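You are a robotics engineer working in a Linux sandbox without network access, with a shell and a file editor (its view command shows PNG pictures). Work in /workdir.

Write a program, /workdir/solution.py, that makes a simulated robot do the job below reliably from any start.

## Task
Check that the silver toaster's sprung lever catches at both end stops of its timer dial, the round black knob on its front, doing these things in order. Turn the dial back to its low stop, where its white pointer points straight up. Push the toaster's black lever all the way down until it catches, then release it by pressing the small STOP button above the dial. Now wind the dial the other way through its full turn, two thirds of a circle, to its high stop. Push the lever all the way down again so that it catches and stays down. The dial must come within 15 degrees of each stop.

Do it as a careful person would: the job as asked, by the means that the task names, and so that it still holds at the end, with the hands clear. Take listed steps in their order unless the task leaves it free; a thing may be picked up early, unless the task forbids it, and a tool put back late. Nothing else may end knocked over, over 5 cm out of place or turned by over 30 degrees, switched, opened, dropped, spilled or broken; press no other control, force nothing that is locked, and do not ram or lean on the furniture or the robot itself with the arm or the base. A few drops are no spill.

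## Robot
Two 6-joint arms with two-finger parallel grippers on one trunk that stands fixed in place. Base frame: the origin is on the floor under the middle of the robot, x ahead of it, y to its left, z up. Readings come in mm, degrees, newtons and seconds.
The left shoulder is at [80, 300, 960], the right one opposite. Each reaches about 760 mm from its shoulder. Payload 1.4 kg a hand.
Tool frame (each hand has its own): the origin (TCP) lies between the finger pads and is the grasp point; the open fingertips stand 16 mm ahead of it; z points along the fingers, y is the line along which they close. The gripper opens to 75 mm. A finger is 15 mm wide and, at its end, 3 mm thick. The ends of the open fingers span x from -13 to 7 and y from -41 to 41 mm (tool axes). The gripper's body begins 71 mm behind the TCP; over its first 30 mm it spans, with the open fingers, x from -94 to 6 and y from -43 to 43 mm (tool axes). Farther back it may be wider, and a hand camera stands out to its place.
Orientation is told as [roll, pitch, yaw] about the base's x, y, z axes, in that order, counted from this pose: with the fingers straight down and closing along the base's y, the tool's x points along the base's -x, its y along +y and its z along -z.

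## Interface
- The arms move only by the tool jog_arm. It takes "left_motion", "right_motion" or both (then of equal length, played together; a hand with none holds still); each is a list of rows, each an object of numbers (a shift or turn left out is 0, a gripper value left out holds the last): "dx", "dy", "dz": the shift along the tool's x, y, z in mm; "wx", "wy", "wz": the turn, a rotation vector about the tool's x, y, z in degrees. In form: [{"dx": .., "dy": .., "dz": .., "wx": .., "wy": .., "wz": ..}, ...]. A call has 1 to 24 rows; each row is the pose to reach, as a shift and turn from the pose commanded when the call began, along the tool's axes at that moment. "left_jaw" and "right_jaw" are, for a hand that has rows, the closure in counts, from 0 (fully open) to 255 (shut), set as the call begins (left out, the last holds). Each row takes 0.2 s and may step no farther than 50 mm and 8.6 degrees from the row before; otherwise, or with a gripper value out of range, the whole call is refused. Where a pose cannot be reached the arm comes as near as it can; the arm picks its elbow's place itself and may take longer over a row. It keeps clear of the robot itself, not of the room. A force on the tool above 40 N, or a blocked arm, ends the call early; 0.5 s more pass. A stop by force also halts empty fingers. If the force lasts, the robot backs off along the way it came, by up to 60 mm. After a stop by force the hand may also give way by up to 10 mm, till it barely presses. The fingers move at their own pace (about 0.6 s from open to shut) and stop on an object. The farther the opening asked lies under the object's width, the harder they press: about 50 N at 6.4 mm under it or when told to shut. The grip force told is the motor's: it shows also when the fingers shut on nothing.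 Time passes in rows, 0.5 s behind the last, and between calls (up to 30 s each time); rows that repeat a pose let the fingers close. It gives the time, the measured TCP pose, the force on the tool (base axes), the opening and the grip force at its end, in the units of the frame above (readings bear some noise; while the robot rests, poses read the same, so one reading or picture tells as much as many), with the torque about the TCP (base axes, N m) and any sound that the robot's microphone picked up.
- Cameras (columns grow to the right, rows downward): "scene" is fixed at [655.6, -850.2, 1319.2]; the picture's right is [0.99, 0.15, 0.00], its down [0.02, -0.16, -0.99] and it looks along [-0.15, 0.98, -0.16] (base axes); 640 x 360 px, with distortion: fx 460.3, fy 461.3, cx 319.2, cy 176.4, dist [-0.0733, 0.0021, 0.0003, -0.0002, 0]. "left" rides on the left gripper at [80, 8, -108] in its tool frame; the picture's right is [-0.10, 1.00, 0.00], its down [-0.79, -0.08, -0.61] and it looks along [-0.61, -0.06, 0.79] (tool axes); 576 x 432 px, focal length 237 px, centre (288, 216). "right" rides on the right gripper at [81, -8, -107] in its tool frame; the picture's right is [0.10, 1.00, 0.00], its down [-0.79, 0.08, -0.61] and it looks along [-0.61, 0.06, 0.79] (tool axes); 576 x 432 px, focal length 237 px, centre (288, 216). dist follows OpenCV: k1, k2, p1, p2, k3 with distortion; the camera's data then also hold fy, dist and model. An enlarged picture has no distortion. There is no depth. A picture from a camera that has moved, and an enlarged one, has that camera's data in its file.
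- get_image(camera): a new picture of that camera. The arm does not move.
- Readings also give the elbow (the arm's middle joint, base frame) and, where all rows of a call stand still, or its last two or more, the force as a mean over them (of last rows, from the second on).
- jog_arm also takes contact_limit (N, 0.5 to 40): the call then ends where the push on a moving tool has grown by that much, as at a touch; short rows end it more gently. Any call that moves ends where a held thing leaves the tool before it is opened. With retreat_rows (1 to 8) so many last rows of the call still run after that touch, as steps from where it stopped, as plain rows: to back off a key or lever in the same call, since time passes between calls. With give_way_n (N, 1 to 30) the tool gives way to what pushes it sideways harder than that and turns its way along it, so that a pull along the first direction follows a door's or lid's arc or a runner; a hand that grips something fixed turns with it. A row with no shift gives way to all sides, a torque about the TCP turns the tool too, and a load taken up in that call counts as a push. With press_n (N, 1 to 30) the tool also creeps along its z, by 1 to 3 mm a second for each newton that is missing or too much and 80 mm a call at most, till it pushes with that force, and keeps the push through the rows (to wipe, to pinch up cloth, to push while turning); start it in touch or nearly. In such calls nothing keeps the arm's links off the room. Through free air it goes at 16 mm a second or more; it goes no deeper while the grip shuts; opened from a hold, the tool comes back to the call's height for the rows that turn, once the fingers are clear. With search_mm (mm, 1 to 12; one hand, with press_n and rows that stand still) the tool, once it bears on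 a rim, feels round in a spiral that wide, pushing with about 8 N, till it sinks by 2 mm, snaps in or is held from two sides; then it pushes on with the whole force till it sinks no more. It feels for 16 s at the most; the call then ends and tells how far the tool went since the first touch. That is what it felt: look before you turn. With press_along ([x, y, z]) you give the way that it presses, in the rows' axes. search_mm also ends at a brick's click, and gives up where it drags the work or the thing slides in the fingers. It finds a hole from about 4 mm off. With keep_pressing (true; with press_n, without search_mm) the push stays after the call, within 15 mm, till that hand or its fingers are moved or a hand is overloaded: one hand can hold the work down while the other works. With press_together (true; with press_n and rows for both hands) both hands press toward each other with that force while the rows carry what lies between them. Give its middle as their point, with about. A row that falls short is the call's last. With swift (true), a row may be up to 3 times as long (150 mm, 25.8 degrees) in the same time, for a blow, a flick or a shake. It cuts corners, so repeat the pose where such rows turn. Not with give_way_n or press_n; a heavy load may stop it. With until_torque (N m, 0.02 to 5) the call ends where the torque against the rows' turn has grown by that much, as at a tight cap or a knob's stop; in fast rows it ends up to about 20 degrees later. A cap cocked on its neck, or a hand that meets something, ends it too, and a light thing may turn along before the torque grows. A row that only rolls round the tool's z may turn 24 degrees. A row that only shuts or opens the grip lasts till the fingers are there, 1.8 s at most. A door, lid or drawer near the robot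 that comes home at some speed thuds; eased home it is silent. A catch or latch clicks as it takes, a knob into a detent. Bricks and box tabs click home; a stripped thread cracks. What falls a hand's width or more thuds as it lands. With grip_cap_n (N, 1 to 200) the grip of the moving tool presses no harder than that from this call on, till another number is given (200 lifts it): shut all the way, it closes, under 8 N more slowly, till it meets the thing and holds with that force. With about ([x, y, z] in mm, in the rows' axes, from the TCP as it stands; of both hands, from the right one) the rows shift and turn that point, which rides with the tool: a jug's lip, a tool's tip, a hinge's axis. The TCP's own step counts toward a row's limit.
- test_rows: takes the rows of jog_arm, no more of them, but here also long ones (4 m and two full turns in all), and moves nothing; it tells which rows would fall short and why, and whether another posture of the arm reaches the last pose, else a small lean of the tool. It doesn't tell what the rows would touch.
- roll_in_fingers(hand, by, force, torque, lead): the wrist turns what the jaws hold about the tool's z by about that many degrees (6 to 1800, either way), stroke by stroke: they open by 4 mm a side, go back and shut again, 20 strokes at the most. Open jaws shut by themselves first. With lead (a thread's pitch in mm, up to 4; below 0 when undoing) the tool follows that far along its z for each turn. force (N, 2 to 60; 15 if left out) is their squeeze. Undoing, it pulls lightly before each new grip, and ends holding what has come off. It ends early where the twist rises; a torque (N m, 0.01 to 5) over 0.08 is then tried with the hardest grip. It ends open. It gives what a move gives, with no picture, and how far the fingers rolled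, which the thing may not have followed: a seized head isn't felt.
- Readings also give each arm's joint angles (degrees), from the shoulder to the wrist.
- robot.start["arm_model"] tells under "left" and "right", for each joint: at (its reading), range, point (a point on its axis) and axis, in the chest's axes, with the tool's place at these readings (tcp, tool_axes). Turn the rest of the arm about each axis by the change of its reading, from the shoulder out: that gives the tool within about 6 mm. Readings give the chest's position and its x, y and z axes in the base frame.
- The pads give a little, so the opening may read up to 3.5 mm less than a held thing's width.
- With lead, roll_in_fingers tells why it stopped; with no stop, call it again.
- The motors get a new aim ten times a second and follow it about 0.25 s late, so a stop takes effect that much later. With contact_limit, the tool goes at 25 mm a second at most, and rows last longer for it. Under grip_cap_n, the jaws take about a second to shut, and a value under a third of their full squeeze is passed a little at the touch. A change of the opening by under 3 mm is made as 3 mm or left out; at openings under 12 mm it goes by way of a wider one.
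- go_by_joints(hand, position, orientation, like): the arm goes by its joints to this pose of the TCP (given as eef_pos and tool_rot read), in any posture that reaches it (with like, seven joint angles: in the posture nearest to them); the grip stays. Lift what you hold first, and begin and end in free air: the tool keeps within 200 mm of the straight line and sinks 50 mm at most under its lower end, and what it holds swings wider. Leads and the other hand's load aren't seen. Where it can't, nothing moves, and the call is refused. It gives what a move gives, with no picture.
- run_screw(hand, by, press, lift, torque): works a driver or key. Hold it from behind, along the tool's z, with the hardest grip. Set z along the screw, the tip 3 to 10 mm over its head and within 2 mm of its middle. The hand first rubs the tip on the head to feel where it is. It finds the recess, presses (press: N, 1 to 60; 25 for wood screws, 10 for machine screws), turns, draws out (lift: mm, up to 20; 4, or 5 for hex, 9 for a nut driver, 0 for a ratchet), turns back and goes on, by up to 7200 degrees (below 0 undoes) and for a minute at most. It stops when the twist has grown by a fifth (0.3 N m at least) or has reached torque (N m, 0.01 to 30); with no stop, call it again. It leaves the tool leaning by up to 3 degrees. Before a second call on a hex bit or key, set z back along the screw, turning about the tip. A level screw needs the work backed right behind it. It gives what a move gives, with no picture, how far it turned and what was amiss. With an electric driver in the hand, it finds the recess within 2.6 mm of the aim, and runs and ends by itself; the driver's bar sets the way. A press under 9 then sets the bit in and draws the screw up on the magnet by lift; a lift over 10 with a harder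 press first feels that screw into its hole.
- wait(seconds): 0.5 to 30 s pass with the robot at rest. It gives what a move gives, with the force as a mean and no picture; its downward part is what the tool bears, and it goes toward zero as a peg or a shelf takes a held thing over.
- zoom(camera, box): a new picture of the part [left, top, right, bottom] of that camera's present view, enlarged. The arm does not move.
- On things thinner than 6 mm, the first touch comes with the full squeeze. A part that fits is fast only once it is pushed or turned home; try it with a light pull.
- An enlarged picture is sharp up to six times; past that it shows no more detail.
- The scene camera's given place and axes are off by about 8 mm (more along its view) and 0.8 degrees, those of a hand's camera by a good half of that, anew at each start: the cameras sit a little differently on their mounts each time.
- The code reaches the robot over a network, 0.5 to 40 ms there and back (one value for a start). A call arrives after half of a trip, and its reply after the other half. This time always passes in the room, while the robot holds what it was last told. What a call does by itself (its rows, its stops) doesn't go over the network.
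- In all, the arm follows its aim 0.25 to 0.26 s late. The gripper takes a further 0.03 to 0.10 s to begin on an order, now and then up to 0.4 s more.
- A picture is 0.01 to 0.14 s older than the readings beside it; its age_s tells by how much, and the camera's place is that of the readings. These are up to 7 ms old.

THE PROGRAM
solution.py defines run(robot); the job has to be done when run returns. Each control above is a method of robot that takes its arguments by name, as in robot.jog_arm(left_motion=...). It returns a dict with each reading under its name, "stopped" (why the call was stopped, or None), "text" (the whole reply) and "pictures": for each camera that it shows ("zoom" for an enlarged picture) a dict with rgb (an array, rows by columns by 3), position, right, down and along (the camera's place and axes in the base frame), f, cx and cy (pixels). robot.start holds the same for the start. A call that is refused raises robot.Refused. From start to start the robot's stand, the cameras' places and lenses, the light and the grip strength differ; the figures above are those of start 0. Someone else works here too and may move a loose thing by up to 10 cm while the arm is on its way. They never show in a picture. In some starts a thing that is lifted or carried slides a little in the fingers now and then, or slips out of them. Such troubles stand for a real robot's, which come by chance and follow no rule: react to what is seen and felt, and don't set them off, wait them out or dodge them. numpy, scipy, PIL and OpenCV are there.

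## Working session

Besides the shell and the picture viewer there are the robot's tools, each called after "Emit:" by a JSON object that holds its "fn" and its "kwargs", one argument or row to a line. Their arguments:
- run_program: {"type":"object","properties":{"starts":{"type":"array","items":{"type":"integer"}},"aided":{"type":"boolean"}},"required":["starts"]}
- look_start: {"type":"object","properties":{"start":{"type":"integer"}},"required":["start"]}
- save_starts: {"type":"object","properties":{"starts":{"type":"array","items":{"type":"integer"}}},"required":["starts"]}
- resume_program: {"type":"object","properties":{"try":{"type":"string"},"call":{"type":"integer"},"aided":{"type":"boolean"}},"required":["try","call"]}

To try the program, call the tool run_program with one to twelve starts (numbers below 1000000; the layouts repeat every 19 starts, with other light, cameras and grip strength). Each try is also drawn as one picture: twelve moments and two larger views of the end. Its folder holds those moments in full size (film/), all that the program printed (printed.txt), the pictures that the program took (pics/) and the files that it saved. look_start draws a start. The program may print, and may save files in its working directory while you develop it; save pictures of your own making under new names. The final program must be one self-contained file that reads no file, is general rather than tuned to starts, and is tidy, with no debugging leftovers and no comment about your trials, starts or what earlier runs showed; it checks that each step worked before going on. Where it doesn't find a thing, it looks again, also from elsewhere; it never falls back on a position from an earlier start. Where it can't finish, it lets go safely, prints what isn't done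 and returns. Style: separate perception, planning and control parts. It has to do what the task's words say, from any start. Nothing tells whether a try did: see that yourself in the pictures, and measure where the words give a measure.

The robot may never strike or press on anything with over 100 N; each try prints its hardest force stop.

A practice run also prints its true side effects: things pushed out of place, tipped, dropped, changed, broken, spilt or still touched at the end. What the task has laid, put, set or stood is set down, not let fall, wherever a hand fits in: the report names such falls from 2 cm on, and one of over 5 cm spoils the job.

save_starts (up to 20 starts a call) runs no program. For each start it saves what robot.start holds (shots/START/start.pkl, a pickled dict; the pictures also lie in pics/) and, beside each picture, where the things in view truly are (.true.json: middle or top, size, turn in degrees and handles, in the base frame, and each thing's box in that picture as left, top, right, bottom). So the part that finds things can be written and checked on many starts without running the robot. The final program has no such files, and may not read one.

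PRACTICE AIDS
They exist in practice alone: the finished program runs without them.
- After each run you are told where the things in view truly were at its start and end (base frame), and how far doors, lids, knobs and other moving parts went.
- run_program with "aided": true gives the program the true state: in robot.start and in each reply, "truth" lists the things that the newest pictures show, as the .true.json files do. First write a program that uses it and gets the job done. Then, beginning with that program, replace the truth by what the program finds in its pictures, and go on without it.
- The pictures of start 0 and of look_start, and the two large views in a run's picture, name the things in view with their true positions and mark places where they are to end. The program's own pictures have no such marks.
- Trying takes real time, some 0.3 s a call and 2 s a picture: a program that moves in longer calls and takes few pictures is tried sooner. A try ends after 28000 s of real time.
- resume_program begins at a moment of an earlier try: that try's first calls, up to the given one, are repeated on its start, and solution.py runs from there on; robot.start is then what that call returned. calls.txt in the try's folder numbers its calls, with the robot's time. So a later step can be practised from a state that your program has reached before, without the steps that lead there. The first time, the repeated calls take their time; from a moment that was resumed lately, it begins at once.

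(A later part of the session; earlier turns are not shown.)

Emit:
{"fn": "run_program", "kwargs": {
  "starts": [1,3,4,5,6,7]
}}

```text
start 1: the program ran to its end; ended at 221 s after 137 calls; force stops 0; side effects: none; picture: runs/007_start1/film.png
truly, at the start (base frame, mm): browning dial middle [592.0, -3.0, 971.0], turned to 100.0 degrees (shut 0.0, open 240.0); toaster lever middle [684.0, 53.0, 1054.0], slid to -0.0 (shut 0.0, open 55.0); toaster cancel button middle [595.0, -3.0, 1026.0], slid to -0.0 (shut 0.0, open 2.0); dishwasher power button middle [325.0, -399.0, 752.0], slid to -0.0 (shut 0.0, open 2.0); dishwasher start button middle [325.0, -459.0, 752.0], slid to -0.0 (shut 0.0, open 2.0); leftover egg roll middle [559.0, 370.0, 934.0], turned -90.0 degrees; side plate middle [580.0, 370.0, 924.0], turned -90.0 degrees; leftover egg roll middle [597.0, 370.0, 934.0], turned -90.0 degrees; left hot plate knob middle [607.0, -225.0, 944.0], turned to 0.0 degrees (shut 0.0, open 165.0); right hot plate knob middle [607.0, -410.0, 944.0], turned to 0.0 degrees (shut 0.0, open 165.0); dishwasher door middle [353.0, -484.0, 496.0], turned to -0.0 degrees (shut 0.0, open 88.0)
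truly, at the end (base frame, mm): browning dial middle [591.0, -2.0, 971.0], turned to 240.0 degrees (shut 0.0, open 240.0); toaster lever middle [684.0, 54.0, 999.0], slid to 54.5 (shut 0.0, open 55.0); toaster cancel button middle [595.0, -2.0, 1026.0], slid to -0.0 (shut 0.0, open 2.0); dishwasher power button middle [325.0, -399.0, 752.0], slid to -0.0 (shut 0.0, open 2.0); dishwasher start button middle [325.0, -459.0, 752.0], slid to -0.0 (shut 0.0, open 2.0); left hot plate knob middle [607.0, -225.0, 944.0], turned to 0.0 degrees (shut 0.0, open 165.0); toaster middle [740.0, 43.0, 1016.0], turned -90.0 degrees; right hot plate knob middle [607.0, -410.0, 944.0], turned to 0.0 degrees (shut 0.0, open 165.0); leftover egg roll middle [559.0, 370.0, 934.0], turned -90.0 degrees; red kettle middle [744.0, -245.0, 1075.0], turned -28.0 degrees; kettle lid middle [755.0, -225.0, 1112.0], turned -28.0 degrees; side plate middle [580.0, 370.0, 924.0], turned -90.0 degrees; leftover egg roll middle [597.0, 370.0, 934.0], turned -90.0 degrees; dishwasher door middle [353.0, -484.0, 496.0], turned to -0.0 degrees (shut 0.0, open 88.0)
truly, parts that move: browning dial turns from 0 (shut) to 240 (open) degrees: 100 at the start, -0 to 240 on the way, 240 at the end; toaster lever slides from 0 (shut) to 55 (open) mm: -0 at the start, -0 to 54.8 on the way, 54.5 at the end; toaster cancel button slides from 0 (shut) to 2 (open) mm: -0 at the start, -0 to 1.4 on the way, -0 at the end; dishwasher power button slides from 0 (shut) to 2 (open) mm: -0 at the start, -0 to -0 on the way, -0 at the end; dishwasher start button slides from 0 (shut) to 2 (open) mm: -0 at the start, -0 to -0 on the way, -0 at the end; left hot plate knob turns from 0 (shut) to 165 (open) degrees: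 0 at the start, 0 to 0 on the way, 0 at the end; right hot plate knob turns from 0 (shut) to 165 (open) degrees: 0 at the start, 0 to 0 on the way, 0 at the end; dishwasher door turns from 0 (shut) to 88 (open) degrees: -0 at the start, -0 to -0 on the way, -0 at the end
esn't get to its place
search [(0.92, 435), (0.93, 430), (0.92, 432), (0.52, 171), (0.49, 163), (0.45, 145)] [ 597.5   -6.4 1003.2   -3.    -3.5    1.6]
101 159.2 find_toaster:inspect P [593.2 -11.9 995.4  -3.8  -3.1   1.7] 0.86 438 dial 85.0 lev 0.5 lead [-125.2   18.1   90.1] gap 0.0 lag [ 0.2 -1.1 -0.3] [0.1 0.1 0.3]
103 161.0 find_toaster:inspect P [595.5  -9.8 993.9  -3.6  -3.3   1.9] 0.86 406 dial 85.1 lev 0.5 lead [-80.9  13.8  87.8] gap 0.0 lag [ 2.5 -1.4 -1.1] [ 0.1  0.1 -0.1]
106 166.6 rehearse P [582.7  -9.5 984.2  -4.   -3.6   1.6] 0.98 459 dial 85.1 lev 0.0 lead [-38.5  -1.4  27.5] gap 32.0 lag [-1.2 -0.6 -6.6] [1.3 0.4 0.4]
108 170.7 rehearse P [589.2  -7.  991.5  -3.8  -3.5   2.1] 1.0 363 dial 86.2 lev -0.5 lead [-60.5   0.9   2.9] gap 32.0 lag [0.  0.7 6.2] [-1.3 -0.3 -0.3]
110 174.8 rehearse P [590.3  -5.2 995.3  -7.6  -3.8   1.9] 0.83 111 dial 88.9 lev None lead [-55.5  -3.    9.4] gap 32.0 lag [-0.   1.   5.7] [-1.1 -0.5 -0.3]
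112 179.1 rehearse P [585.3  -1.1 995.5  -3.5  -2.9   1.6] 0.98 145 dial 85.3 lev None lead [-48.7  -4.9  11.5] gap 32.0 lag [-0.3  0.8 -6.1] [ 0.1  0.5 -0.1]
114 180.8 stroke:align P [585.5  -1.4 994.8  -3.2  -2.8   1.7] 0.99 168 dial 85.5 lev None lead [-26.1  -1.7   0.8] gap 32.0 lag [ 2.4 -0.4 -3.9] [ 0.3  0.2 -0.4]
116 182.7 stroke:align P [585.3  -2.  994.   -3.2  -2.5   1.2] 0.94 177 dial 86.0 lev None lead [-11.9  -1.8   2.3] gap 32.0 lag [ 2.6 -0.2 -5.5] [ 0.6  0.6 -0.5]
125 203.9 turn_dial:inspect P [595.3  -9.2 994.6  -3.6  -3.5   1.9] 0.85 430 dial 240.5 lev 0.5 lead [-79.7  14.3  84.5] gap 0.0 lag [-0.2  1.2  4.8] [-1.2 -0.4 -0. ]
127 206.4 latch_lever:align P [602.7  -9.9 996.8  -2.8  -3.9   2.3] 0.93 424 dial 240.5 lev 0.0 lead [-47.1  78.1 134.8] gap 0.0 lag [-0.6  1.7  8.5] [-0.4 -0.8 -0.3]
129 207.8 latch_lever:align P [601.2 -12.5 995.4  -2.7  -3.9   2.2] 0.95 424 dial 37.9 lev 0.0 lead [-38.8  76.9 135.5] gap 0.0 lag [ 0.8 -0.7 -2.2] [ 0.5  0.1 -0.1]
131 209.6 latch_lever:align P [602.6 -10.9 993.7  -2.6  -4.1   2.3] 0.96 402 dial 37.9 lev 0.0 lead [-11.2  73.5 132.5] gap 0.0 lag [ 1.5  0.  -2.9] [ 0.7  0.7 -0.3]
134 215.8 latch_lever P [601.2 -12.8 995.3  -2.1  -3.9   2.4] 0.93 249 dial 37.9 lev 55.0 lead [-20.4  77.9 136.7] gap 0.0 lag [-0.7  0.2  6.6] [-0.2 -0.6  0.1]
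136 218.5 latch_and_leave:inspect P [593.  -11.4 994.5  -3.3  -2.8   2.1] 0.83 252 dial 239.7 lev 55.0 lead [-78.6  17.1  82.6] gap 0.0 lag [-0.6  0.3  0.8] [-0.3 -0.1  0.2]
Done: the lever caught at both end stops of the dial.

start 3: the program ran to its end; ended at 189 s after 123 calls; force stops 0; side effects: none; picture: runs/007_start3/film.png
truly, at the start (base frame, mm): browning dial middle [642.0, 47.0, 971.0], turned to 100.0 degrees (shut 0.0, open 240.0); toaster lever middle [734.0, 103.0, 1054.0], slid to -0.0 (shut 0.0, open 55.0); toaster cancel button middle [645.0, 47.0, 1026.0], slid to -0.0 (shut 0.0, open 2.0); dishwasher power button middle [375.0, -349.0, 752.0], slid to -0.0 (shut 0.0, open 2.0); dishwasher start button middle [375.0, -409.0, 752.0], slid to -0.0 (shut 0.0, open 2.0); dishwasher program dial middle [373.0, -582.0, 762.0], turned to -0.0 degrees (shut 0.0, open 240.0); leftover egg roll middle [609.0, 420.0, 934.0], turned -90.0 degrees; side plate middle [630.0, 420.0, 924.0], turned -90.0 degrees; right hot plate knob middle [657.0, -360.0, 944.0], turned to 0.0 degrees (shut 0.0, open 165.0); leftover egg roll middle [647.0, 420.0, 934.0], turned -90.0 degrees; left hot plate knob middle [657.0, -175.0, 944.0], turned to 0.0 degrees (shut 0.0, open 165.0); dishwasher door middle [403.0, -434.0, 496.0], turned to -0.0 degrees (shut 0.0, open 88.0)
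truly, at the end (base frame, mm): browning dial middle [642.0, 47.0, 971.0], turned to 240.0 degrees (shut 0.0, open 240.0); toaster lever middle [734.0, 103.0, 999.0], slid to 54.5 (shut 0.0, open 55.0); toaster cancel button middle [645.0, 47.0, 1026.0], slid to -0.0 (shut 0.0, open 2.0); dishwasher power button middle [375.0, -349.0, 752.0], slid to -0.0 (shut 0.0, open 2.0); dishwasher start button middle [375.0, -409.0, 752.0], slid to -0.0 (shut 0.0, open 2.0); dishwasher program dial middle [373.0, -582.0, 762.0], turned to -0.0 degrees (shut 0.0, open 240.0); toaster middle [790.0, 92.0, 1016.0], turned -90.0 degrees; left hot plate knob middle [657.0, -175.0, 944.0], turned to 0.0 degrees (shut 0.0, open 165.0); right hot plate knob middle [657.0, -360.0, 944.0], turned to 0.0 degrees (shut 0.0, open 165.0); leftover egg roll middle [609.0, 420.0, 934.0], turned -90.0 degrees; kettle lid middle [805.0, -175.0, 1112.0], turned -28.0 degrees; red kettle middle [794.0, -195.0, 1075.0], turned -28.0 degrees; side plate middle [630.0, 420.0, 924.0], turned -90.0 degrees; leftover egg roll middle [647.0, 420.0, 934.0], turned -90.0 degrees; dishwasher door middle [403.0, -434.0, 496.0], turned to -0.0 degrees (shut 0.0, open 88.0)
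truly, parts that move: browning dial turns from 0 (shut) to 240 (open) degrees: 100 at the start, -0 to 240 on the way, 240 at the end; toaster lever slides from 0 (shut) to 55 (open) mm: -0 at the start, -0 to 54.8 on the way, 54.5 at the end; toaster cancel button slides from 0 (shut) to 2 (open) mm: -0 at the start, -0 to 1.5 on the way, -0 at the end; dishwasher power button slides from 0 (shut) to 2 (open) mm: -0 at the start, -0 to -0 on the way, -0 at the end; dishwasher start button slides from 0 (shut) to 2 (open) mm: -0 at the start, -0 to -0 on the way, -0 at the end; dishwasher program dial turns from 0 (shut) to 240 (open) degrees: -0 at the start, -0 to -0 on the way, -0 at the end; right hot plate knob turns from 0 (shut) to 165 (open) degrees: 0 at the start, 0 to 0 on the way, 0 at the end; left hot plate knob turns from 0 (shut) to 165 (open) degrees: 0 at the start, 0 to 0 on the way, 0 at the end
 [640.3  47.7 985.3   0.6  -2.7  -0.8] 0.97 175 dial 84.9 lev None lead [-48.5  -4.   14.9] gap 31.9 lag [-0.   1.  -6.6] [-0.1  0.3 -0.2]
88 140.0 stroke:align P [639.4  48.3 984.3   0.8  -2.5  -1. ] 0.93 177 dial 86.0 lev None lead [-24.1  -2.6   3.1] gap 31.9 lag [ 3.  -0.  -1.8] [ 0.2 -0.8 -0.1]
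90 141.4 stroke:align P [638.6  47.8 984.2   0.8  -2.3  -1. ] 0.91 193 dial 86.5 lev None lead [-25.   -1.4  -1.3] gap 31.9 lag [-0.7  1.2 -8. ] [ 0.5  0.6 -0.1]
92 143.2 stroke:align P [639.1  48.1 983.5   0.7  -2.5  -1. ] 0.94 196 dial 85.0 lev None lead [-12.3  -3.    4.2] gap 31.9 lag [ 3.   0.8 -6.4] [-0.1  0.9 -0.2]
94 144.6 stroke:align P [639.5  48.9 983.2   0.8  -2.5  -0.9] 0.95 208 dial 85.7 lev 0.0 lead [-11.   -3.2   3.3] gap 31.9 lag [ 1.8  0.5 -3.2] [-0.1 -0.1  0.1]
96 146.0 stroke:align P [639.2  48.4 983.6   0.8  -2.5  -0.8] 0.93 213 dial 86.1 lev 0.0 lead [-10.5  -1.2   0.7] gap 31.9 lag [-0.9  1.5 -6.7] [0.5 0.5 0.5]
105 167.6 turn_dial:inspect P [647.9  43.9 985.7  -0.8  -1.9  -1.2] 0.88 438 dial 240.6 lev 0.0 lead [-79.1  14.1  85.1] gap 0.0 lag [-1.4  1.6  6.3] [-0.8 -0.5  0.2]
107 170.0 latch_lever:align P [649.4  46.8 983.7   0.   -2.5  -0.7] 0.96 436 dial 240.6 lev 0.0 lead [-39.4  72.7 136.8] gap 0.0 lag [ 2.   1.5 -2.2] [ 0.3  0.6 -0.2]
109 171.6 latch_lever:align P [649.5  47.9 982.6   0.1  -2.6  -0.6] 0.96 411 dial 240.6 lev 0.0 lead [-10.5  75.  134.1] gap 0.0 lag [ 2.   0.1 -4.8] [ 0.5  0.5 -0. ]
111 173.1 latch_lever:align P [648.5  45.2 984.1   0.   -2.9  -0.8] 0.97 418 dial 240.6 lev 0.0 lead [-10.7  77.2 127.2] gap 0.0 lag [-1.6  0.6 10.4] [-0.2 -1.2  0.1]
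113 174.5 latch_lever:align P [648.2  45.1 984.2   0.   -2.7  -0.8] 0.97 408 dial 240.6 lev 0.0 lead [-10.6  75.7 134.3] gap 0.0 lag [-1.5 -1.  12.4] [-1.  -1.5  0.3]
115 175.9 latch_lever:align P [648.5  44.5 982.6   0.   -2.6  -0.9] 0.97 412 dial 240.6 lev 0.0 lead [-11.4  75.9 134.4] gap 0.0 lag [ 0.7 -3.3 -6.4] [ 0.   0.7 -0.3]
117 177.4 latch_lever:align P [648.2  44.9 982.6   0.1  -2.7  -0.9] 0.97 426 dial 240.6 lev 0.0 lead [ -9.5  74.6 130.2] gap 0.0 lag [ 0.4 -2.9 -6.8] [ 0.5  0.6 -0.4]
120 183.7 latch_lever P [648.1  45.4 982.8   0.8  -2.7  -0.7] 0.95 262 dial 240.6 lev 55.0 lead [-20.1  78.  135. ] gap 0.0 lag [ 0.3 -2.8 -5.4] [0.2 0.7 0.2]
122 186.3 latch_and_leave:inspect P [646.2  41.1 984.9  -0.4  -1.1  -1. ] 0.92 276 dial 239.6 lev 55.0 lead [-79.3  19.   86.8] gap 0.0 lag [-2.  -0.2  4.9] [-0.7 -0.6  0.3]
Done: the lever caught at both end stops of the dial.

start 4: the program ran to its end; ended at 178 s after 111 calls; force stops 0; side effects: none; picture: runs/007_start4/film.png
truly, at the start (base frame, mm): browning dial middle [592.0, -3.0, 971.0], turned to 100.0 degrees (shut 0.0, open 240.0); toaster lever middle [684.0, 53.0, 1054.0], slid to -0.0 (shut 0.0, open 55.0); toaster cancel button middle [595.0, -3.0, 1026.0], slid to -0.0 (shut 0.0, open 2.0); dishwasher power button middle [325.0, -399.0, 752.0], slid to -0.0 (shut 0.0, open 2.0); dishwasher start button middle [325.0, -459.0, 752.0], slid to -0.0 (shut 0.0, open 2.0); leftover egg roll middle [559.0, 370.0, 934.0], turned -90.0 degrees; side plate middle [580.0, 370.0, 924.0], turned -90.0 degrees; leftover egg roll middle [597.0, 370.0, 934.0], turned -90.0 degrees; left hot plate knob middle [607.0, -225.0, 944.0], turned to 0.0 degrees (shut 0.0, open 165.0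); right hot plate knob middle [607.0, -410.0, 944.0], turned to 0.0 degrees (shut 0.0, open 165.0); dishwasher program dial middle [323.0, -632.0, 762.0], turned to -0.0 degrees (shut 0.0, open 240.0); dishwasher door middle [353.0, -484.0, 496.0], turned to -0.0 degrees (shut 0.0, open 88.0)
truly, at the end (base frame, mm): browning dial middle [592.0, -3.0, 971.0], turned to 240.0 degrees (shut 0.0, open 240.0); toaster lever middle [684.0, 53.0, 999.0], slid to 54.5 (shut 0.0, open 55.0); toaster cancel button middle [595.0, -3.0, 1026.0], slid to -0.0 (shut 0.0, open 2.0); dishwasher power button middle [325.0, -399.0, 752.0], slid to -0.0 (shut 0.0, open 2.0); dishwasher start button middle [325.0, -459.0, 752.0], slid to -0.0 (shut 0.0, open 2.0); left hot plate knob middle [607.0, -225.0, 944.0], turned to 0.0 degrees (shut 0.0, open 165.0); toaster middle [740.0, 42.0, 1016.0], turned -90.0 degrees; right hot plate knob middle [607.0, -410.0, 944.0], turned to 0.0 degrees (shut 0.0, open 165.0); dishwasher program dial middle [323.0, -632.0, 762.0], turned to -0.0 degrees (shut 0.0, open 240.0); leftover egg roll middle [559.0, 370.0, 934.0], turned -90.0 degrees; side plate middle [580.0, 370.0, 924.0], turned -90.0 degrees; kettle lid middle [755.0, -225.0, 1112.0], turned -28.0 degrees; red kettle middle [744.0, -245.0, 1075.0], turned -28.0 degrees; leftover egg roll middle [597.0, 370.0, 934.0], turned -90.0 degrees; dishwasher door middle [353.0, -484.0, 496.0], turned to -0.0 degrees (shut 0.0, open 88.0)
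truly, parts that move: browning dial turns from 0 (shut) to 240 (open) degrees: 100 at the start, -0 to 240 on the way, 240 at the end; toaster lever slides from 0 (shut) to 55 (open) mm: -0 at the start, -0 to 54.8 on the way, 54.5 at the end; toaster cancel button slides from 0 (shut) to 2 (open) mm: -0 at the start, -0 to 1.2 on the way, -0 at the end; dishwasher power button slides from 0 (shut) to 2 (open) mm: -0 at the start, -0 to -0 on the way, -0 at the end; dishwasher start button slides from 0 (shut) to 2 (open) mm: -0 at the start, -0 to -0 on the way, -0 at the end; left hot plate knob turns from 0 (shut) to 165 (open) degrees: 0 at the start, 0 to 0 on the way, 0 at the end; right hot plate knob turns from 0 (shut) to 165 (open) degrees: 0 at the start, 0 to 0 on the way, 0 at the end; dishwasher program dial turns from 0 (shut) to 240 (open) degrees: -0 at the start, -0 to -0 on the way, -0 at the end
-3.5] [ 0.5  0.7 -0.1]
73 115.0 turn_dial:inspect P [599.6  -2.4 967.3  -2.9   1.3   0. ] 0.9 456 dial 82.9 lev 0.5 lead [-81.9  13.8  86. ] gap 0.0 lag [0.3 1.3 5.9] [-1.1 -0.6  0.3]
76 120.7 rehearse P [603.5  -1.4 965.4  -2.7   0.4  -0.1] 0.92 415 dial 82.9 lev 0.0 lead [-55.   -1.8  22.3] gap 32.0 lag [-1.4 -0.7 -8.2] [1.1 0.4 0.2]
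78 124.6 rehearse P [602.5   1.2 966.8  -3.    1.1   0.4] 0.95 364 dial 83.8 lev -0.5 lead [-51.   -1.1  11.3] gap 32.0 lag [0.2 1.  6.3] [-0.9 -0.8  0.3]
80 128.8 rehearse P [601.   -0.5 968.7  -2.6   2.1   0.3] 0.67 156 dial 83.7 lev None lead [-51.6   1.   11.7] gap 32.0 lag [0.1 1.2 6.1] [-0.9 -0.3 -0. ]
82 132.9 rehearse P [601.5  -0.8 968.1  -2.1   1.7  -1. ] 1.0 177 dial 83.2 lev None lead [-52.5  -1.9  12.3] gap 32.0 lag [-0.5  0.8 -5.3] [ 0.   0.4 -0. ]
84 134.7 stroke:align P [602.4   1.1 968.3  -1.9   1.7  -1.1] 0.95 144 dial 83.4 lev None lead [-25.3  -6.8   3.5] gap 32.0 lag [ 2.4  2.  -1.8] [ 0.  -0.2  0. ]
86 136.1 stroke:align P [601.5   1.3 969.8  -2.    2.   -1.3] 0.93 154 dial 84.1 lev None lead [-25.1  -2.7  -3.5] gap 32.0 lag [-0.5  2.9  5.7] [ 0.  -0.4 -0.1]
88 137.7 stroke:align P [601.5   1.1 969.9  -2.1   1.9  -1.1] 0.94 162 dial 83.5 lev None lead [-25.4  -0.9  -0.3] gap 32.0 lag [-1.4  1.7  3.7] [-0.2 -0.1  0.1]
90 139.6 stroke:align P [601.4   1.3 969.8  -2.1   2.3  -1.4] 0.94 166 dial 84.0 lev None lead [-12.9  -2.6  -0.3] gap 32.0 lag [ 3.7  0.9 -3.5] [0.2 0.4 0.2]
99 160.8 turn_dial:inspect P [600.   -2.5 967.3  -2.9   1.3   0. ] 0.9 456 dial 240.2 lev 0.5 lead [-79.7  15.4  86. ] gap 0.0 lag [-0.7  1.3  5.1] [-0.8 -0.3  0. ]
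101 163.4 latch_lever:align P [599.8  -4.5 971.   -2.7   0.8   0.7] 0.96 436 dial 240.2 lev 0.0 lead [-38.5  78.  130.6] gap 0.0 lag [ 1.9  0.4 -1.7] [ 0.6  0.6 -0. ]
103 164.8 latch_lever:align P [598.2  -6.7 970.7  -2.6   0.9   0.8] 0.97 432 dial 240.2 lev 0.0 lead [-40.   76.7 135.7] gap 0.0 lag [ 0.9 -1.3 -1.2] [0.2 0.1 0.4]
105 166.5 latch_lever:align P [600.   -4.5 971.3  -2.7   0.7   0.6] 0.97 409 dial 240.2 lev 0.0 lead [-11.3  73.8 130.7] gap 0.0 lag [ 0.5 -0.4 -1.7] [ 0.6  0.5 -0.4]
108 172.9 latch_lever P [598.4  -4.8 971.7  -1.9   0.8   0.9] 0.94 258 dial 240.2 lev 55.0 lead [-18.8  77.8 133. ] gap 0.0 lag [ 0.3 -1.5 -0.8] [0.1 0.5 0. ]
110 175.5 latch_and_leave:inspect P [597.4  -4.8 967.6  -2.6   1.4  -0.4] 0.92 279 dial 238.9 lev 55.0 lead [-78.1  16.8  86.1] gap 0.0 lag [-1.8  0.9  4.8] [-0.6 -0.9  0.2]
Done: the lever caught at both end stops of the dial.

start 5: the program ran to its end; ended at 174 s after 107 calls; force stops 0; side effects: none; picture: runs/007_start5/film.png
truly, at the start (base frame, mm): browning dial middle [592.0, 47.0, 971.0], turned to 100.0 degrees (shut 0.0, open 240.0); toaster lever middle [684.0, 103.0, 1054.0], slid to -0.0 (shut 0.0, open 55.0); toaster cancel button middle [595.0, 47.0, 1026.0], slid to -0.0 (shut 0.0, open 2.0); dishwasher power button middle [325.0, -349.0, 752.0], slid to -0.0 (shut 0.0, open 2.0); dishwasher start button middle [325.0, -409.0, 752.0], slid to -0.0 (shut 0.0, open 2.0); leftover egg roll middle [559.0, 420.0, 934.0], turned -90.0 degrees; side plate middle [580.0, 420.0, 924.0], turned -90.0 degrees; dishwasher program dial middle [323.0, -582.0, 762.0], turned to -0.0 degrees (shut 0.0, open 240.0); right hot plate knob middle [607.0, -360.0, 944.0], turned to 0.0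 degrees (shut 0.0, open 165.0); leftover egg roll middle [597.0, 420.0, 934.0], turned -90.0 degrees; left hot plate knob middle [607.0, -175.0, 944.0], turned to 0.0 degrees (shut 0.0, open 165.0); dishwasher door middle [353.0, -434.0, 496.0], turned to -0.0 degrees (shut 0.0, open 88.0)
truly, at the end (base frame, mm): browning dial middle [592.0, 47.0, 971.0], turned to 240.0 degrees (shut 0.0, open 240.0); toaster lever middle [684.0, 103.0, 999.0], slid to 54.5 (shut 0.0, open 55.0); toaster cancel button middle [595.0, 47.0, 1026.0], slid to -0.0 (shut 0.0, open 2.0); dishwasher power button middle [325.0, -349.0, 752.0], slid to -0.0 (shut 0.0, open 2.0); dishwasher start button middle [325.0, -409.0, 752.0], slid to -0.0 (shut 0.0, open 2.0); dishwasher program dial middle [323.0, -582.0, 762.0], turned to -0.0 degrees (shut 0.0, open 240.0); right hot plate knob middle [607.0, -360.0, 944.0], turned to 0.0 degrees (shut 0.0, open 165.0); left hot plate knob middle [607.0, -175.0, 944.0], turned to 0.0 degrees (shut 0.0, open 165.0); toaster middle [740.0, 92.0, 1016.0], turned -90.0 degrees; leftover egg roll middle [559.0, 420.0, 934.0], turned -90.0 degrees; red kettle middle [744.0, -195.0, 1075.0], turned -28.0 degrees; kettle lid middle [755.0, -175.0, 1112.0], turned -28.0 degrees; side plate middle [580.0, 420.0, 924.0], turned -90.0 degrees; dishwasher door middle [353.0, -434.0, 496.0], turned to -0.0 degrees (shut 0.0, open 88.0); leftover egg roll middle [597.0, 420.0, 934.0], turned -90.0 degrees
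truly, parts that move: browning dial turns from 0 (shut) to 240 (open) degrees: 100 at the start, -0 to 240 on the way, 240 at the end; toaster lever slides from 0 (shut) to 55 (open) mm: -0 at the start, -0 to 54.8 on the way, 54.5 at the end; toaster cancel button slides from 0 (shut) to 2 (open) mm: -0 at the start, -0 to 1.2 on the way, -0 at the end; dishwasher power button slides from 0 (shut) to 2 (open) mm: -0 at the start, -0 to -0 on the way, -0 at the end; dishwasher start button slides from 0 (shut) to 2 (open) mm: -0 at the start, -0 to -0 on the way, -0 at the end; dishwasher program dial turns from 0 (shut) to 240 (open) degrees: -0 at the start, -0 to -0 on the way, -0 at the end; right hot plate knob turns from 0 (shut) to 165 (open) degrees: 0 at the start, 0 to 0 on the way, 0 at the end; left hot plate knob turns from 0 (shut) to 165 (open) degrees: 0 at the start, 0 to 0 on the way, 0 at the end
6.1] [-1.  -0.5 -0.1]
63 92.9 stroke:align P [595.1  43.9 982.3   0.6  -1.6  -0.4] 0.9 235 dial -0.6 lev None lead [-25.5  -0.9   1.8] gap 31.9 lag [ 4.5 -1.  -0.8] [-0.1 -0.4 -0.2]
65 94.4 stroke:align P [595.3  44.  982.    0.6  -1.6  -0.1] 0.88 220 dial -0.8 lev None lead [-25.6   0.7  -1.6] gap 31.9 lag [ 0.9  2.3 -7.3] [0.5 0.3 0.4]
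67 96.3 stroke:align P [595.2  43.9 981.6   0.6  -1.4  -0.4] 0.84 220 dial -1.1 lev None lead [-11.7   0.6  -1.9] gap 31.9 lag [ 1.7  0.3 -3.7] [ 0.5  0.5 -0.2]
75 115.5 turn_dial:inspect P [596.9  45.1 984.2   0.6  -1.8  -0.7] 0.87 441 dial 84.8 lev 0.5 lead [-80.7  11.3  86.4] gap 0.0 lag [-0.5  1.9  3.5] [-0.9 -0.5  0.1]
78 121.5 rehearse P [590.6  42.  979.8   0.2  -1.    0. ] 0.93 408 dial 84.8 lev 0.0 lead [-48.5   5.8  14.4] gap 31.9 lag [-0.1 -1.3 -3.8] [ 0.4 -0.1  0.2]
80 125.6 rehearse P [594.4  43.6 983.    0.4  -1.3  -0.6] 1.0 381 dial 86.0 lev -0.5 lead [-55.9  -2.2  10. ] gap 31.9 lag [-0.3  1.9  4.9] [-1.  -0.3 -0.2]
82 129.7 rehearse P [594.5  43.8 985.   -3.   -2.8  -0.5] 0.84 111 dial 89.2 lev None lead [-53.1  -0.9  13.8] gap 31.9 lag [-0.6  0.6  4.9] [-0.7 -0.4 -0.1]
84 133.8 rehearse P [590.6  44.7 983.9   1.3  -2.4  -0.3] 1.0 192 dial 86.2 lev None lead [-49.1  -1.2  13.3] gap 31.9 lag [-0.9  0.7 -5.3] [-0.3  0.5  0. ]
86 135.4 stroke:align P [591.3  44.9 982.8   1.3  -2.8  -0.2] 1.0 213 dial 86.5 lev None lead [-26.4  -1.9   1.5] gap 31.9 lag [ 2.4 -0.5 -5.4] [0.7 0.5 0. ]
88 137.2 stroke:align P [591.6  45.2 981.9   1.3  -2.9  -0.1] 0.99 234 dial 86.4 lev 0.0 lead [-11.4  -2.2   0.6] gap 31.9 lag [ 1.7 -0.4 -5.3] [ 0.6  0.4 -0.1]
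97 158.4 turn_dial:inspect P [597.   44.9 984.3   0.5  -1.8  -0.6] 0.86 433 dial 241.0 lev 0.5 lead [-81.   15.5  85.8] gap 0.0 lag [0.2 0.8 4.3] [-0.9 -0.4 -0. ]
99 160.8 latch_lever:align P [599.3  48.9 981.6   1.2  -2.3  -0.1] 0.94 429 dial 241.0 lev 0.0 lead [-41.6  72.2 136.7] gap 0.0 lag [ 1.8  1.  -2.7] [ 0.5  0.6 -0.4]
101 162.4 latch_lever:align P [599.3  49.2 981.    1.3  -2.4  -0.1] 0.95 420 dial 241.0 lev 0.0 lead [-11.7  74.8 131.6] gap 0.0 lag [ 5.  -0.5  0.5] [ 0.  -0.5 -0. ]
104 168.5 latch_lever P [597.5  47.4 982.    2.   -2.3   0.1] 0.95 262 dial 241.0 lev 55.0 lead [-20.   78.1 132.6] gap 0.0 lag [-1.3  0.2  7. ] [-0.3 -0.2  0.2]
106 171.2 latch_and_leave:inspect P [595.2  42.6 984.3   0.9  -1.3  -0.3] 0.88 265 dial 239.8 lev 55.0 lead [-78.8  19.1  85.9] gap 0.0 lag [-1.2 -1.3  3.9] [-0.9 -0.6  0.2]
Done: the lever caught at both end stops of the dial.

start 6: the program ran to its end; ended at 187 s after 125 calls; force stops 0; side effects: none; picture: runs/007_start6/film.png
truly, at the start (base frame, mm): browning dial middle [642.0, 47.0, 971.0], turned to 100.0 degrees (shut 0.0, open 240.0); toaster lever middle [734.0, 103.0, 1054.0], slid to -0.0 (shut 0.0, open 55.0); toaster cancel button middle [645.0, 47.0, 1026.0], slid to -0.0 (shut 0.0, open 2.0); dishwasher power button middle [375.0, -349.0, 752.0], slid to -0.0 (shut 0.0, open 2.0); dishwasher start button middle [375.0, -409.0, 752.0], slid to -0.0 (shut 0.0, open 2.0); dishwasher program dial middle [373.0, -582.0, 762.0], turned to -0.0 degrees (shut 0.0, open 240.0); leftover egg roll middle [609.0, 420.0, 934.0], turned -90.0 degrees; side plate middle [630.0, 420.0, 924.0], turned -90.0 degrees; right hot plate knob middle [657.0, -360.0, 944.0], turned to 0.0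 degrees (shut 0.0, open 165.0); leftover egg roll middle [647.0, 420.0, 934.0], turned -90.0 degrees; left hot plate knob middle [657.0, -175.0, 944.0], turned to 0.0 degrees (shut 0.0, open 165.0); dishwasher door middle [403.0, -434.0, 496.0], turned to -0.0 degrees (shut 0.0, open 88.0)
truly, at the end (base frame, mm): browning dial middle [642.0, 48.0, 971.0], turned to 240.0 degrees (shut 0.0, open 240.0); toaster lever middle [734.0, 103.0, 999.0], slid to 54.5 (shut 0.0, open 55.0); toaster cancel button middle [645.0, 48.0, 1026.0], slid to -0.0 (shut 0.0, open 2.0); dishwasher power button middle [375.0, -349.0, 752.0], slid to -0.0 (shut 0.0, open 2.0); dishwasher start button middle [375.0, -409.0, 752.0], slid to -0.0 (shut 0.0, open 2.0); dishwasher program dial middle [373.0, -582.0, 762.0], turned to -0.0 degrees (shut 0.0, open 240.0); toaster middle [790.0, 93.0, 1016.0], turned -90.0 degrees; left hot plate knob middle [657.0, -175.0, 944.0], turned to 0.0 degrees (shut 0.0, open 165.0); right hot plate knob middle [657.0, -360.0, 944.0], turned to 0.0 degrees (shut 0.0, open 165.0); leftover egg roll middle [609.0, 420.0, 934.0], turned -90.0 degrees; kettle lid middle [805.0, -175.0, 1112.0], turned -28.0 degrees; red kettle middle [794.0, -195.0, 1075.0], turned -28.0 degrees; side plate middle [630.0, 420.0, 924.0], turned -90.0 degrees; leftover egg roll middle [647.0, 420.0, 934.0], turned -90.0 degrees; dishwasher door middle [403.0, -434.0, 496.0], turned to -0.0 degrees (shut 0.0, open 88.0)
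truly, parts that move: browning dial turns from 0 (shut) to 240 (open) degrees: 100 at the start, -0 to 240 on the way, 240 at the end; toaster lever slides from 0 (shut) to 55 (open) mm: -0 at the start, -0 to 54.8 on the way, 54.5 at the end; toaster cancel button slides from 0 (shut) to 2 (open) mm: -0 at the start, -0 to 1.6 on the way, -0 at the end; dishwasher power button slides from 0 (shut) to 2 (open) mm: -0 at the start, -0 to -0 on the way, -0 at the end; dishwasher start button slides from 0 (shut) to 2 (open) mm: -0 at the start, -0 to -0 on the way, -0 at the end; dishwasher program dial turns from 0 (shut) to 240 (open) degrees: -0 at the start, -0 to -0 on the way, -0 at the end; right hot plate knob turns from 0 (shut) to 165 (open) degrees: 0 at the start, 0 to 0 on the way, 0 at the end; left hot plate knob turns from 0 (shut) to 165 (open) degrees: 0 at the start, 0 to 0 on the way, 0 at the end
.3  48.5 982.   -7.6  -2.1   0.1] 0.79 103 dial 87.1 lev None lead [-50.8  -3.2  12.2] gap 32.0 lag [-0.5  1.4  6.9] [-0.8 -0.6 -0.1]
92 139.8 rehearse P [642.5  52.1 982.3  -3.1  -1.8  -0.4] 0.92 135 dial 83.7 lev None lead [-49.8  -4.7  11.9] gap 32.0 lag [-0.8  1.  -7.3] [-0.3  0.7 -0. ]
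94 141.4 stroke:align P [641.4  52.5 982.2  -3.   -0.5  -0.5] 0.98 177 dial 85.7 lev None lead [-22.9  -3.5   0.4] gap 32.0 lag [ 0.6  1.4 -6.9] [ 0.8  0.4 -0.2]
96 142.8 stroke:align P [641.4  52.8 983.6  -3.1  -0.4  -0.5] 0.99 195 dial 85.9 lev None lead [-25.7  -2.7  -3.6] gap 32.0 lag [-1.9  2.4  6.7] [ 0.1 -0.6 -0.3]
98 144.2 stroke:align P [641.6  53.  983.7  -3.   -0.5  -0.5] 0.98 195 dial 85.7 lev None lead [-26.8  -1.9  -1.8] gap 32.0 lag [-1.3  1.6  7.7] [-0.3 -0.4 -0.3]
100 146.0 stroke:align P [642.3  52.5 982.7  -2.9  -1.1  -0.9] 0.97 171 dial 84.6 lev -0.5 lead [-14.4  -1.2   0.6] gap 32.0 lag [ 3.   0.3 -5.2] [ 0.4  0.4 -0.1]
102 147.5 stroke:align P [642.   52.8 982.4  -2.8  -1.1  -1. ] 0.99 198 dial 84.6 lev 0.0 lead [-12.4  -1.7  -1.2] gap 32.0 lag [ 2.   0.2 -1.8] [ 0.2 -0.5 -0.1]
      ! 106 160.5 None ["left hand out of reach, approached as far as the arm can: row 1 (row 1: the arm can't take that pose from this posture; short by 0.0 mm and 4.0 degree"]
111 169.1 turn_dial:inspect P [649.2  42.2 981.6  -4.2  -1.5   0.1] 0.82 417 dial 240.2 lev 0.5 lead [-78.9  15.3  87.8] gap 0.0 lag [-2.2  1.2  5.4] [-0.7 -0.6  0. ]
113 171.5 latch_lever:align P [651.8  41.  984.6  -3.5  -1.6   0.6] 0.92 414 dial 240.2 lev 0.0 lead [-43.2  77.7 127.3] gap 0.0 lag [ 2.3  1.  -1.1] [ 0.4  0.6 -0.2]
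115 172.9 latch_lever:align P [650.7  37.2 984.6  -3.5  -1.6   0.2] 0.94 421 dial 240.2 lev 0.0 lead [-40.5  78.4 136.7] gap 0.0 lag [ 1.6 -1.2 -3.2] [0.7 0.5 0.1]
117 174.5 latch_lever:align P [652.2  40.7 983.7  -3.4  -1.9   0.4] 0.99 399 dial 240.2 lev 0.0 lead [-12.3  71.5 132.4] gap 0.0 lag [ 2.9  0.8 -3.8] [ 0.5  0.6 -0.4]
119 175.9 latch_lever:align P [652.2  41.1 985.4  -3.5  -1.9   0.5] 0.96 393 dial 240.2 lev 0.0 lead [-11.   74.7 129. ] gap 0.0 lag [-1.7  2.1  8.3] [-0.  -0.9 -0.1]
122 182.2 latch_lever P [652.   39.6 983.6  -2.8  -1.6   0.6] 0.99 246 dial 240.2 lev 55.0 lead [-21.7  77.3 138.5] gap 0.0 lag [ 2.1  0.7 -3.4] [0.1 0.7 0. ]
124 184.9 latch_and_leave:inspect P [647.5  39.8 981.9  -3.9  -0.2  -0.2] 0.81 246 dial 238.5 lev 55.0 lead [-81.4  16.7  84.5] gap 0.0 lag [-0.8  1.   6.3] [-0.7 -0.8  0.3]
Done: the lever caught at both end stops of the dial.

start 7: the program ran to its end; ended at 176 s after 108 calls; force stops 0; side effects: none; picture: runs/007_start7/film.png
truly, at the start (base frame, mm): browning dial middle [592.0, -3.0, 971.0], turned to 100.0 degrees (shut 0.0, open 240.0); toaster lever middle [684.0, 53.0, 1054.0], slid to -0.0 (shut 0.0, open 55.0); toaster cancel button middle [595.0, -3.0, 1026.0], slid to -0.0 (shut 0.0, open 2.0); dishwasher power button middle [325.0, -399.0, 752.0], slid to -0.0 (shut 0.0, open 2.0); dishwasher start button middle [325.0, -459.0, 752.0], slid to -0.0 (shut 0.0, open 2.0); leftover egg roll middle [559.0, 370.0, 934.0], turned -90.0 degrees; side plate middle [580.0, 370.0, 924.0], turned -90.0 degrees; leftover egg roll middle [597.0, 370.0, 934.0], turned -90.0 degrees; left hot plate knob middle [607.0, -225.0, 944.0], turned to 0.0 degrees (shut 0.0, open 165.0); right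 hot plate knob middle [607.0, -410.0, 944.0], turned to 0.0 degrees (shut 0.0, open 165.0); dishwasher door middle [353.0, -484.0, 496.0], turned to -0.0 degrees (shut 0.0, open 88.0)
truly, at the end (base frame, mm): browning dial middle [592.0, -3.0, 971.0], turned to 240.0 degrees (shut 0.0, open 240.0); toaster lever middle [684.0, 53.0, 999.0], slid to 54.5 (shut 0.0, open 55.0); toaster cancel button middle [595.0, -3.0, 1026.0], slid to -0.0 (shut 0.0, open 2.0); dishwasher power button middle [325.0, -399.0, 752.0], slid to -0.0 (shut 0.0, open 2.0); dishwasher start button middle [325.0, -459.0, 752.0], slid to -0.0 (shut 0.0, open 2.0); left hot plate knob middle [607.0, -225.0, 944.0], turned to 0.0 degrees (shut 0.0, open 165.0); toaster middle [740.0, 42.0, 1016.0], turned -90.0 degrees; right hot plate knob middle [607.0, -410.0, 944.0], turned to 0.0 degrees (shut 0.0, open 165.0); leftover egg roll middle [559.0, 370.0, 934.0], turned -90.0 degrees; kettle lid middle [755.0, -225.0, 1112.0], turned -28.0 degrees; red kettle middle [744.0, -245.0, 1075.0], turned -28.0 degrees; side plate middle [580.0, 370.0, 924.0], turned -90.0 degrees; leftover egg roll middle [597.0, 370.0, 934.0], turned -90.0 degrees; dishwasher door middle [353.0, -484.0, 496.0], turned to -0.0 degrees (shut 0.0, open 88.0)
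truly, parts that move: browning dial turns from 0 (shut) to 240 (open) degrees: 100 at the start, -0 to 240 on the way, 240 at the end; toaster lever slides from 0 (shut) to 55 (open) mm: -0 at the start, -0 to 54.7 on the way, 54.5 at the end; toaster cancel button slides from 0 (shut) to 2 (open) mm: -0 at the start, -0 to 1.2 on the way, -0 at the end; dishwasher power button slides from 0 (shut) to 2 (open) mm: -0 at the start, -0 to -0 on the way, -0 at the end; dishwasher start button slides from 0 (shut) to 2 (open) mm: -0 at the start, -0 to -0 on the way, -0 at the end; left hot plate knob turns from 0 (shut) to 165 (open) degrees: 0 at the start, 0 to 0 on the way, 0 at the end; right hot plate knob turns from 0 (shut) to 165 (open) degrees: 0 at the start, 0 to 0 on the way, 0 at the end; dishwasher door turns from 0 (shut) to 88 (open) degrees: -0 at the start, -0 to -0 on the way, -0 at the end
 -0.6  0.4]
71 117.7 rehearse P [606.4  -1.8 965.6   1.3   1.7  -0.4] 0.91 366 dial 80.9 lev 0.0 lead [-57.    9.   12.9] gap 31.9 lag [-1.7 -0.8 -8.2] [ 1.4  0.6 -0.2]
73 121.6 rehearse P [605.4   2.9 965.2   1.    1.9  -0.3] 0.99 378 dial 84.6 lev -0.5 lead [-51.9  -4.3  11.6] gap 31.9 lag [0.8 0.9 7.7] [-1.4 -0.7  0.2]
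75 125.8 rehearse P [605.5   1.6 961.9  -1.8   1.7  -0.2] 0.87 117 dial 87.0 lev None lead [-52.7  -0.6  18.8] gap 31.9 lag [-0.3  1.2  5.9] [-0.9 -0.8  0. ]
77 129.9 rehearse P [609.   -1.3 958.5   0.    2.5  -0.9] 0.95 189 dial 85.9 lev None lead [-56.9   2.1  17.5] gap 31.9 lag [-0.9  0.5 -6.5] [-0.2  0.3 -0.2]
79 131.7 stroke:align P [609.2  -1.5 959.8   1.1   2.5  -0.2] 0.99 214 dial 85.6 lev None lead [-26.6  -2.9  -3.4] gap 31.9 lag [ 1.9  1.5 -4.5] [ 0.4  0.4 -0.2]
81 133.2 stroke:align P [608.   -3.  961.2   1.1   2.4  -0.4] 0.99 210 dial 85.4 lev None lead [-25.4  -1.6  -3.4] gap 31.9 lag [ 1.3 -0.3 11.5] [-0.1 -0.9  0.3]
83 134.6 stroke:align P [608.1  -4.1 960.7   1.1   1.8  -0.2] 0.99 166 dial 84.3 lev None lead [-26.5  -0.8   1.7] gap 31.9 lag [ 0.3 -1.4  8.7] [-0.4 -0.7  0.1]
85 136.4 stroke:align P [609.8  -1.4 960.7   1.    1.9  -0.4] 0.94 180 dial 84.9 lev -0.5 lead [-14.3  -3.8  -2.4] gap 31.9 lag [ 2.3 -0.1 -4. ] [ 0.3  0.1 -0.1]
87 137.9 stroke:align P [610.1  -1.1 961.    0.9   1.9  -0.3] 0.98 178 dial 84.8 lev -0.5 lead [-13.   -2.5  -1. ] gap 31.9 lag [2.8 0.8 0.1] [-0.4 -0.3  0.2]
96 159.0 turn_dial:inspect P [602.5   5.6 962.5   1.1   2.   -0.5] 0.87 438 dial 239.9 lev 0.5 lead [-79.3  13.8  86.9] gap 0.0 lag [-0.3  2.2  5.4] [-1.  -0.6  0.3]
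98 161.4 latch_lever:align P [600.1   6.  961.4   1.1   1.8  -0. ] 0.93 427 dial 239.9 lev 0.0 lead [-38.   75.  133.1] gap 0.0 lag [ 2.   0.9 -1.8] [ 0.6  0.4 -0.2]
100 163.1 latch_lever:align P [600.4   5.6 962.1   1.    1.7   0. ] 0.96 415 dial 239.9 lev 0.0 lead [-13.1  75.9 128.2] gap 0.0 lag [ 3.7  0.5 -1.5] [ 0.1  0.2 -0.1]
102 164.6 latch_lever:align P [600.5   5.6 962.7   1.    1.7   0.1] 0.97 420 dial 239.9 lev 0.0 lead [ -9.3  74.1 132.7] gap 0.0 lag [ 3.   0.3 -2. ] [-0.2 -0.1  0.2]
105 170.9 latch_lever P [599.    3.8 962.3   1.6   1.7  -0.1] 0.91 253 dial 239.9 lev 55.0 lead [-20.   78.7 133.1] gap 0.0 lag [ 0.5 -2.2 -1.6] [0.  0.5 0.3]
107 173.6 latch_and_leave:inspect P [600.7   2.8 962.4   1.3   2.9  -0.2] 0.84 253 dial 239.2 lev 55.0 lead [-79.8  19.   85.6] gap 0.0 lag [-1.3 -0.7  5.2] [-0.6 -0.7  0.2]
Done: the lever caught at both end stops of the dial.
```

```bash
cd /workdir && grep -h -c Trouble runs/007_*/printed.txt; grep -h "mount\|search\|heard\|Trouble" runs/007_*/printed.txt | cut -c1-170; grep -B14 Trouble runs/007_start1/printed.txt | cut -c1-200; python3 dev/show.py pics/s.png 3 007_start1:110,129,136 007_start4:80,84,110 007_start5:82 007_start6:90,92; python3 - <<'E'
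import re,glob,numpy as np
for f in sorted(glob.glob('/workdir/runs/007_*/printed.txt')):
    for l in open(f):
        m=re.search(r'\] (\d\.\d+) (\d+) dial',l)
        if m and float(m.group(1))<.8: print(f[14:24],l[:130])
E
```

```text
1
0
0
0
0
0
mount [-1.8  0.9 -0.5 -0.3 -0.1  0.2]
search [(0.91, 406), (0.9, 402), (0.77, 330), (0.61, 124), (0.47, 133), (0.45, 127)] [ 597.8   -6.2 1003.4   -2.9   -2.3    1.5]
      ! 49 73.8 None ['heard: pop, click']
Trouble in winding the dial to its high stop: the hand doesn't get to its place
search [(0.92, 435), (0.93, 430), (0.92, 432), (0.52, 171), (0.49, 163), (0.45, 145)] [ 597.5   -6.4 1003.2   -3.    -3.5    1.6]
mount [ 2.7 -2.6  6.   0.1 -0.1 -0.1]
search [(0.95, 462), (0.95, 460), (0.95, 459), (0.49, 226), (0.49, 222), (0.47, 160)] [645.1  36.8 984.5  -1.2  -0.6  -0.1]
      ! 47 74.3 None ['heard: pop, click']
mount [-2.9  2.   2.1 -0.3 -0.2 -0. ]
search [(0.94, 459), (0.94, 459), (0.94, 459), (0.67, 340), (0.65, 324), (0.65, 313)] [599.5  -4.9 966.4  -2.4   3.8   0.3]
      ! 49 73.8 None ['heard: pop, click']
mount [ 3.9 -3.1 -1.3 -0.2 -0.1  0.1]
search [(0.95, 459), (0.95, 459), (0.93, 454), (0.52, 201), (0.47, 177), (0.45, 171)] [593.9  40.4 984.2   0.6  -0.4  -1.6]
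      ! 51 73.5 None ['heard: pop, click']
mount [-5.  -4.9  0.3 -0.2  0.   0. ]
search [(0.96, 471), (0.96, 466), (0.95, 465), (0.5, 234), (0.44, 219), (0.48, 165)] [648.8  41.5 982.9  -3.9  -0.9   0.3]
      ! 55 78.2 None ['heard: pop, click']
mount [ 2.1  0.6 -2.4 -0.7  0.1  0.3]
search [(0.96, 466), (0.96, 465), (0.95, 463), (0.52, 258), (0.45, 153), (0.39, 196)] [601.8   2.7 955.6   1.7   4.4  -0.9]
      ! 46 71.5 None ['heard: pop, click']
57 87.6 rehearse P [587.4  -6.7 989.6  -4.   -3.9   2. ] 0.94 388 dial -0.5 lev 0.0 lead [-61.2   2.9   7.5] gap 32.0 lag [0.5 0.9 5. ] [-1.  -0.2 -0.2]
59 91.3 rehearse P [590.6  -6.9 992.6  -3.6  -3.4   2.4] 0.99 256 dial -0.3 lev None lead [-55.7  -1.3  11.3] gap 32.0 lag [0.2 1.5 6.4] [-1.2 -0.4 -0.1]
61 93.1 stroke:align P [590.1  -7.3 990.3  -3.5  -3.2   2.3] 0.92 240 dial -0.8 lev None lead [-25.8   0.7  -0.2] gap 32.0 lag [ 2.4 -0.4 -4.1] [ 0.7  0.8 -0.1]
63 95.0 stroke:align P [590.3  -7.9 989.7  -3.5  -3.1   2.4] 0.84 216 dial -0.8 lev None lead [-11.5   0.6  -2. ] gap 32.0 lag [ 1.7 -0.3 -3.8] [ 0.2  0.4 -0.1]
71 113.7 turn_dial:inspect P [595.3 -10.  994.6  -3.6  -3.4   1.9] 0.83 423 dial 84.8 lev 0.5 lead [-80.7  11.3  86.8] gap 0.0 lag [-0.7  1.7  5.2] [-1.1 -0.4 -0. ]
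74 119.3 rehearse P [582.8  -9.3 984.1  -4.   -3.6   1.6] 0.98 453 dial 84.8 lev 0.0 lead [-38.7  -1.6  24.2] gap 32.0 lag [-1.1 -1.9 -3.5] [ 0.5 -0.   0.1]
76 123.5 rehearse P [589.6  -7.  991.3  -3.7  -3.5   2.1] 1.0 372 dial 86.3 lev -0.5 lead [-60.1  -0.3   6.8] gap 32.0 lag [0.4 0.5 6.2] [-1.4 -0.4 -0.3]
78 127.5 rehearse P [590.1  -5.2 995.5  -7.4  -3.7   2. ] 0.83 111 dial 88.5 lev None lead [-54.4  -3.5  10.7] gap 32.0 lag [-0.1  1.   6.3] [-0.9 -0.7 -0.1]
80 131.8 rehearse P [585.2  -1.3 995.5  -3.5  -2.9   1.6] 0.97 144 dial 85.2 lev None lead [-49.1  -5.2  10.9] gap 32.0 lag [-0.   0.9 -4.8] [-0.2  0.3 -0.1]
82 133.6 stroke:align P [585.7  -1.6 994.5  -3.2  -2.8   1.6] 1.0 159 dial 85.7 lev None lead [-25.   -2.9   2.5] gap 32.0 lag [ 2.8 -0.4 -5.3] [ 0.7  0.4 -0.1]
84 135.0 stroke:align P [585.4  -1.4 994.7  -3.2  -2.7   1.7] 0.98 172 dial 85.7 lev None lead [-25.5  -1.4  -2.7] gap 32.0 lag [ 0.1  2.  -5.3] [0.7 0.3 0.3]
86 136.5 stroke:align P [585.1  -1.7 995.9  -3.3  -2.4   1.3] 1.0 171 dial 86.4 lev None lead [-26.1  -1.6  -4.7] gap 32.0 lag [-1.6  0.6  5.9] [-0.1 -0.6  0. ]
88 137.9 stroke:align P [585.4  -2.  996.   -3.3  -2.8   1.5] 1.0 165 dial 85.7 lev None lead [-26.9  -2.3   2.6] gap 32.0 lag [ 0.  -0.   9.8] [-0.8 -1.1  0.1]
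90 139.5 stroke:align P [584.6  -4.  995.   -3.3  -2.9   1.6] 1.0 160 dial 85.8 lev None lead [-23.9  -1.    5.9] gap 32.0 lag [ 1.8 -1.4 -2.5] [ 0.1 -0.1  0.3]
Trouble in winding the dial to its high stop: the hand doesn't get to its place
007_start1 46 70.1 press_stop:align P [594.  -10.2 990.   -2.6  -4.2   2. ] 0.77 222 dial -0.2 lev 55.0 lead [-17.8  -1.2  57.8] gap 0.0 lag 
007_start3 84 134.6 rehearse P [644.8  45.2 986.4  -0.1  -2.1  -0.8] 0.69 169 dial 85.6 lev None lead [-51.4  -1.4   9.6] gap 31.9 lag [-0.4 
007_start4 80 128.8 rehearse P [601.   -0.5 968.7  -2.6   2.1   0.3] 0.67 156 dial 83.7 lev None lead [-51.6   1.   11.7] gap 32.0 lag [0.1 1
007_start6 90 135.6 rehearse P [645.3  48.5 982.   -7.6  -2.1   0.1] 0.79 103 dial 87.1 lev None lead [-50.8  -3.2  12.2] gap 32.0 lag [-0.5 
```

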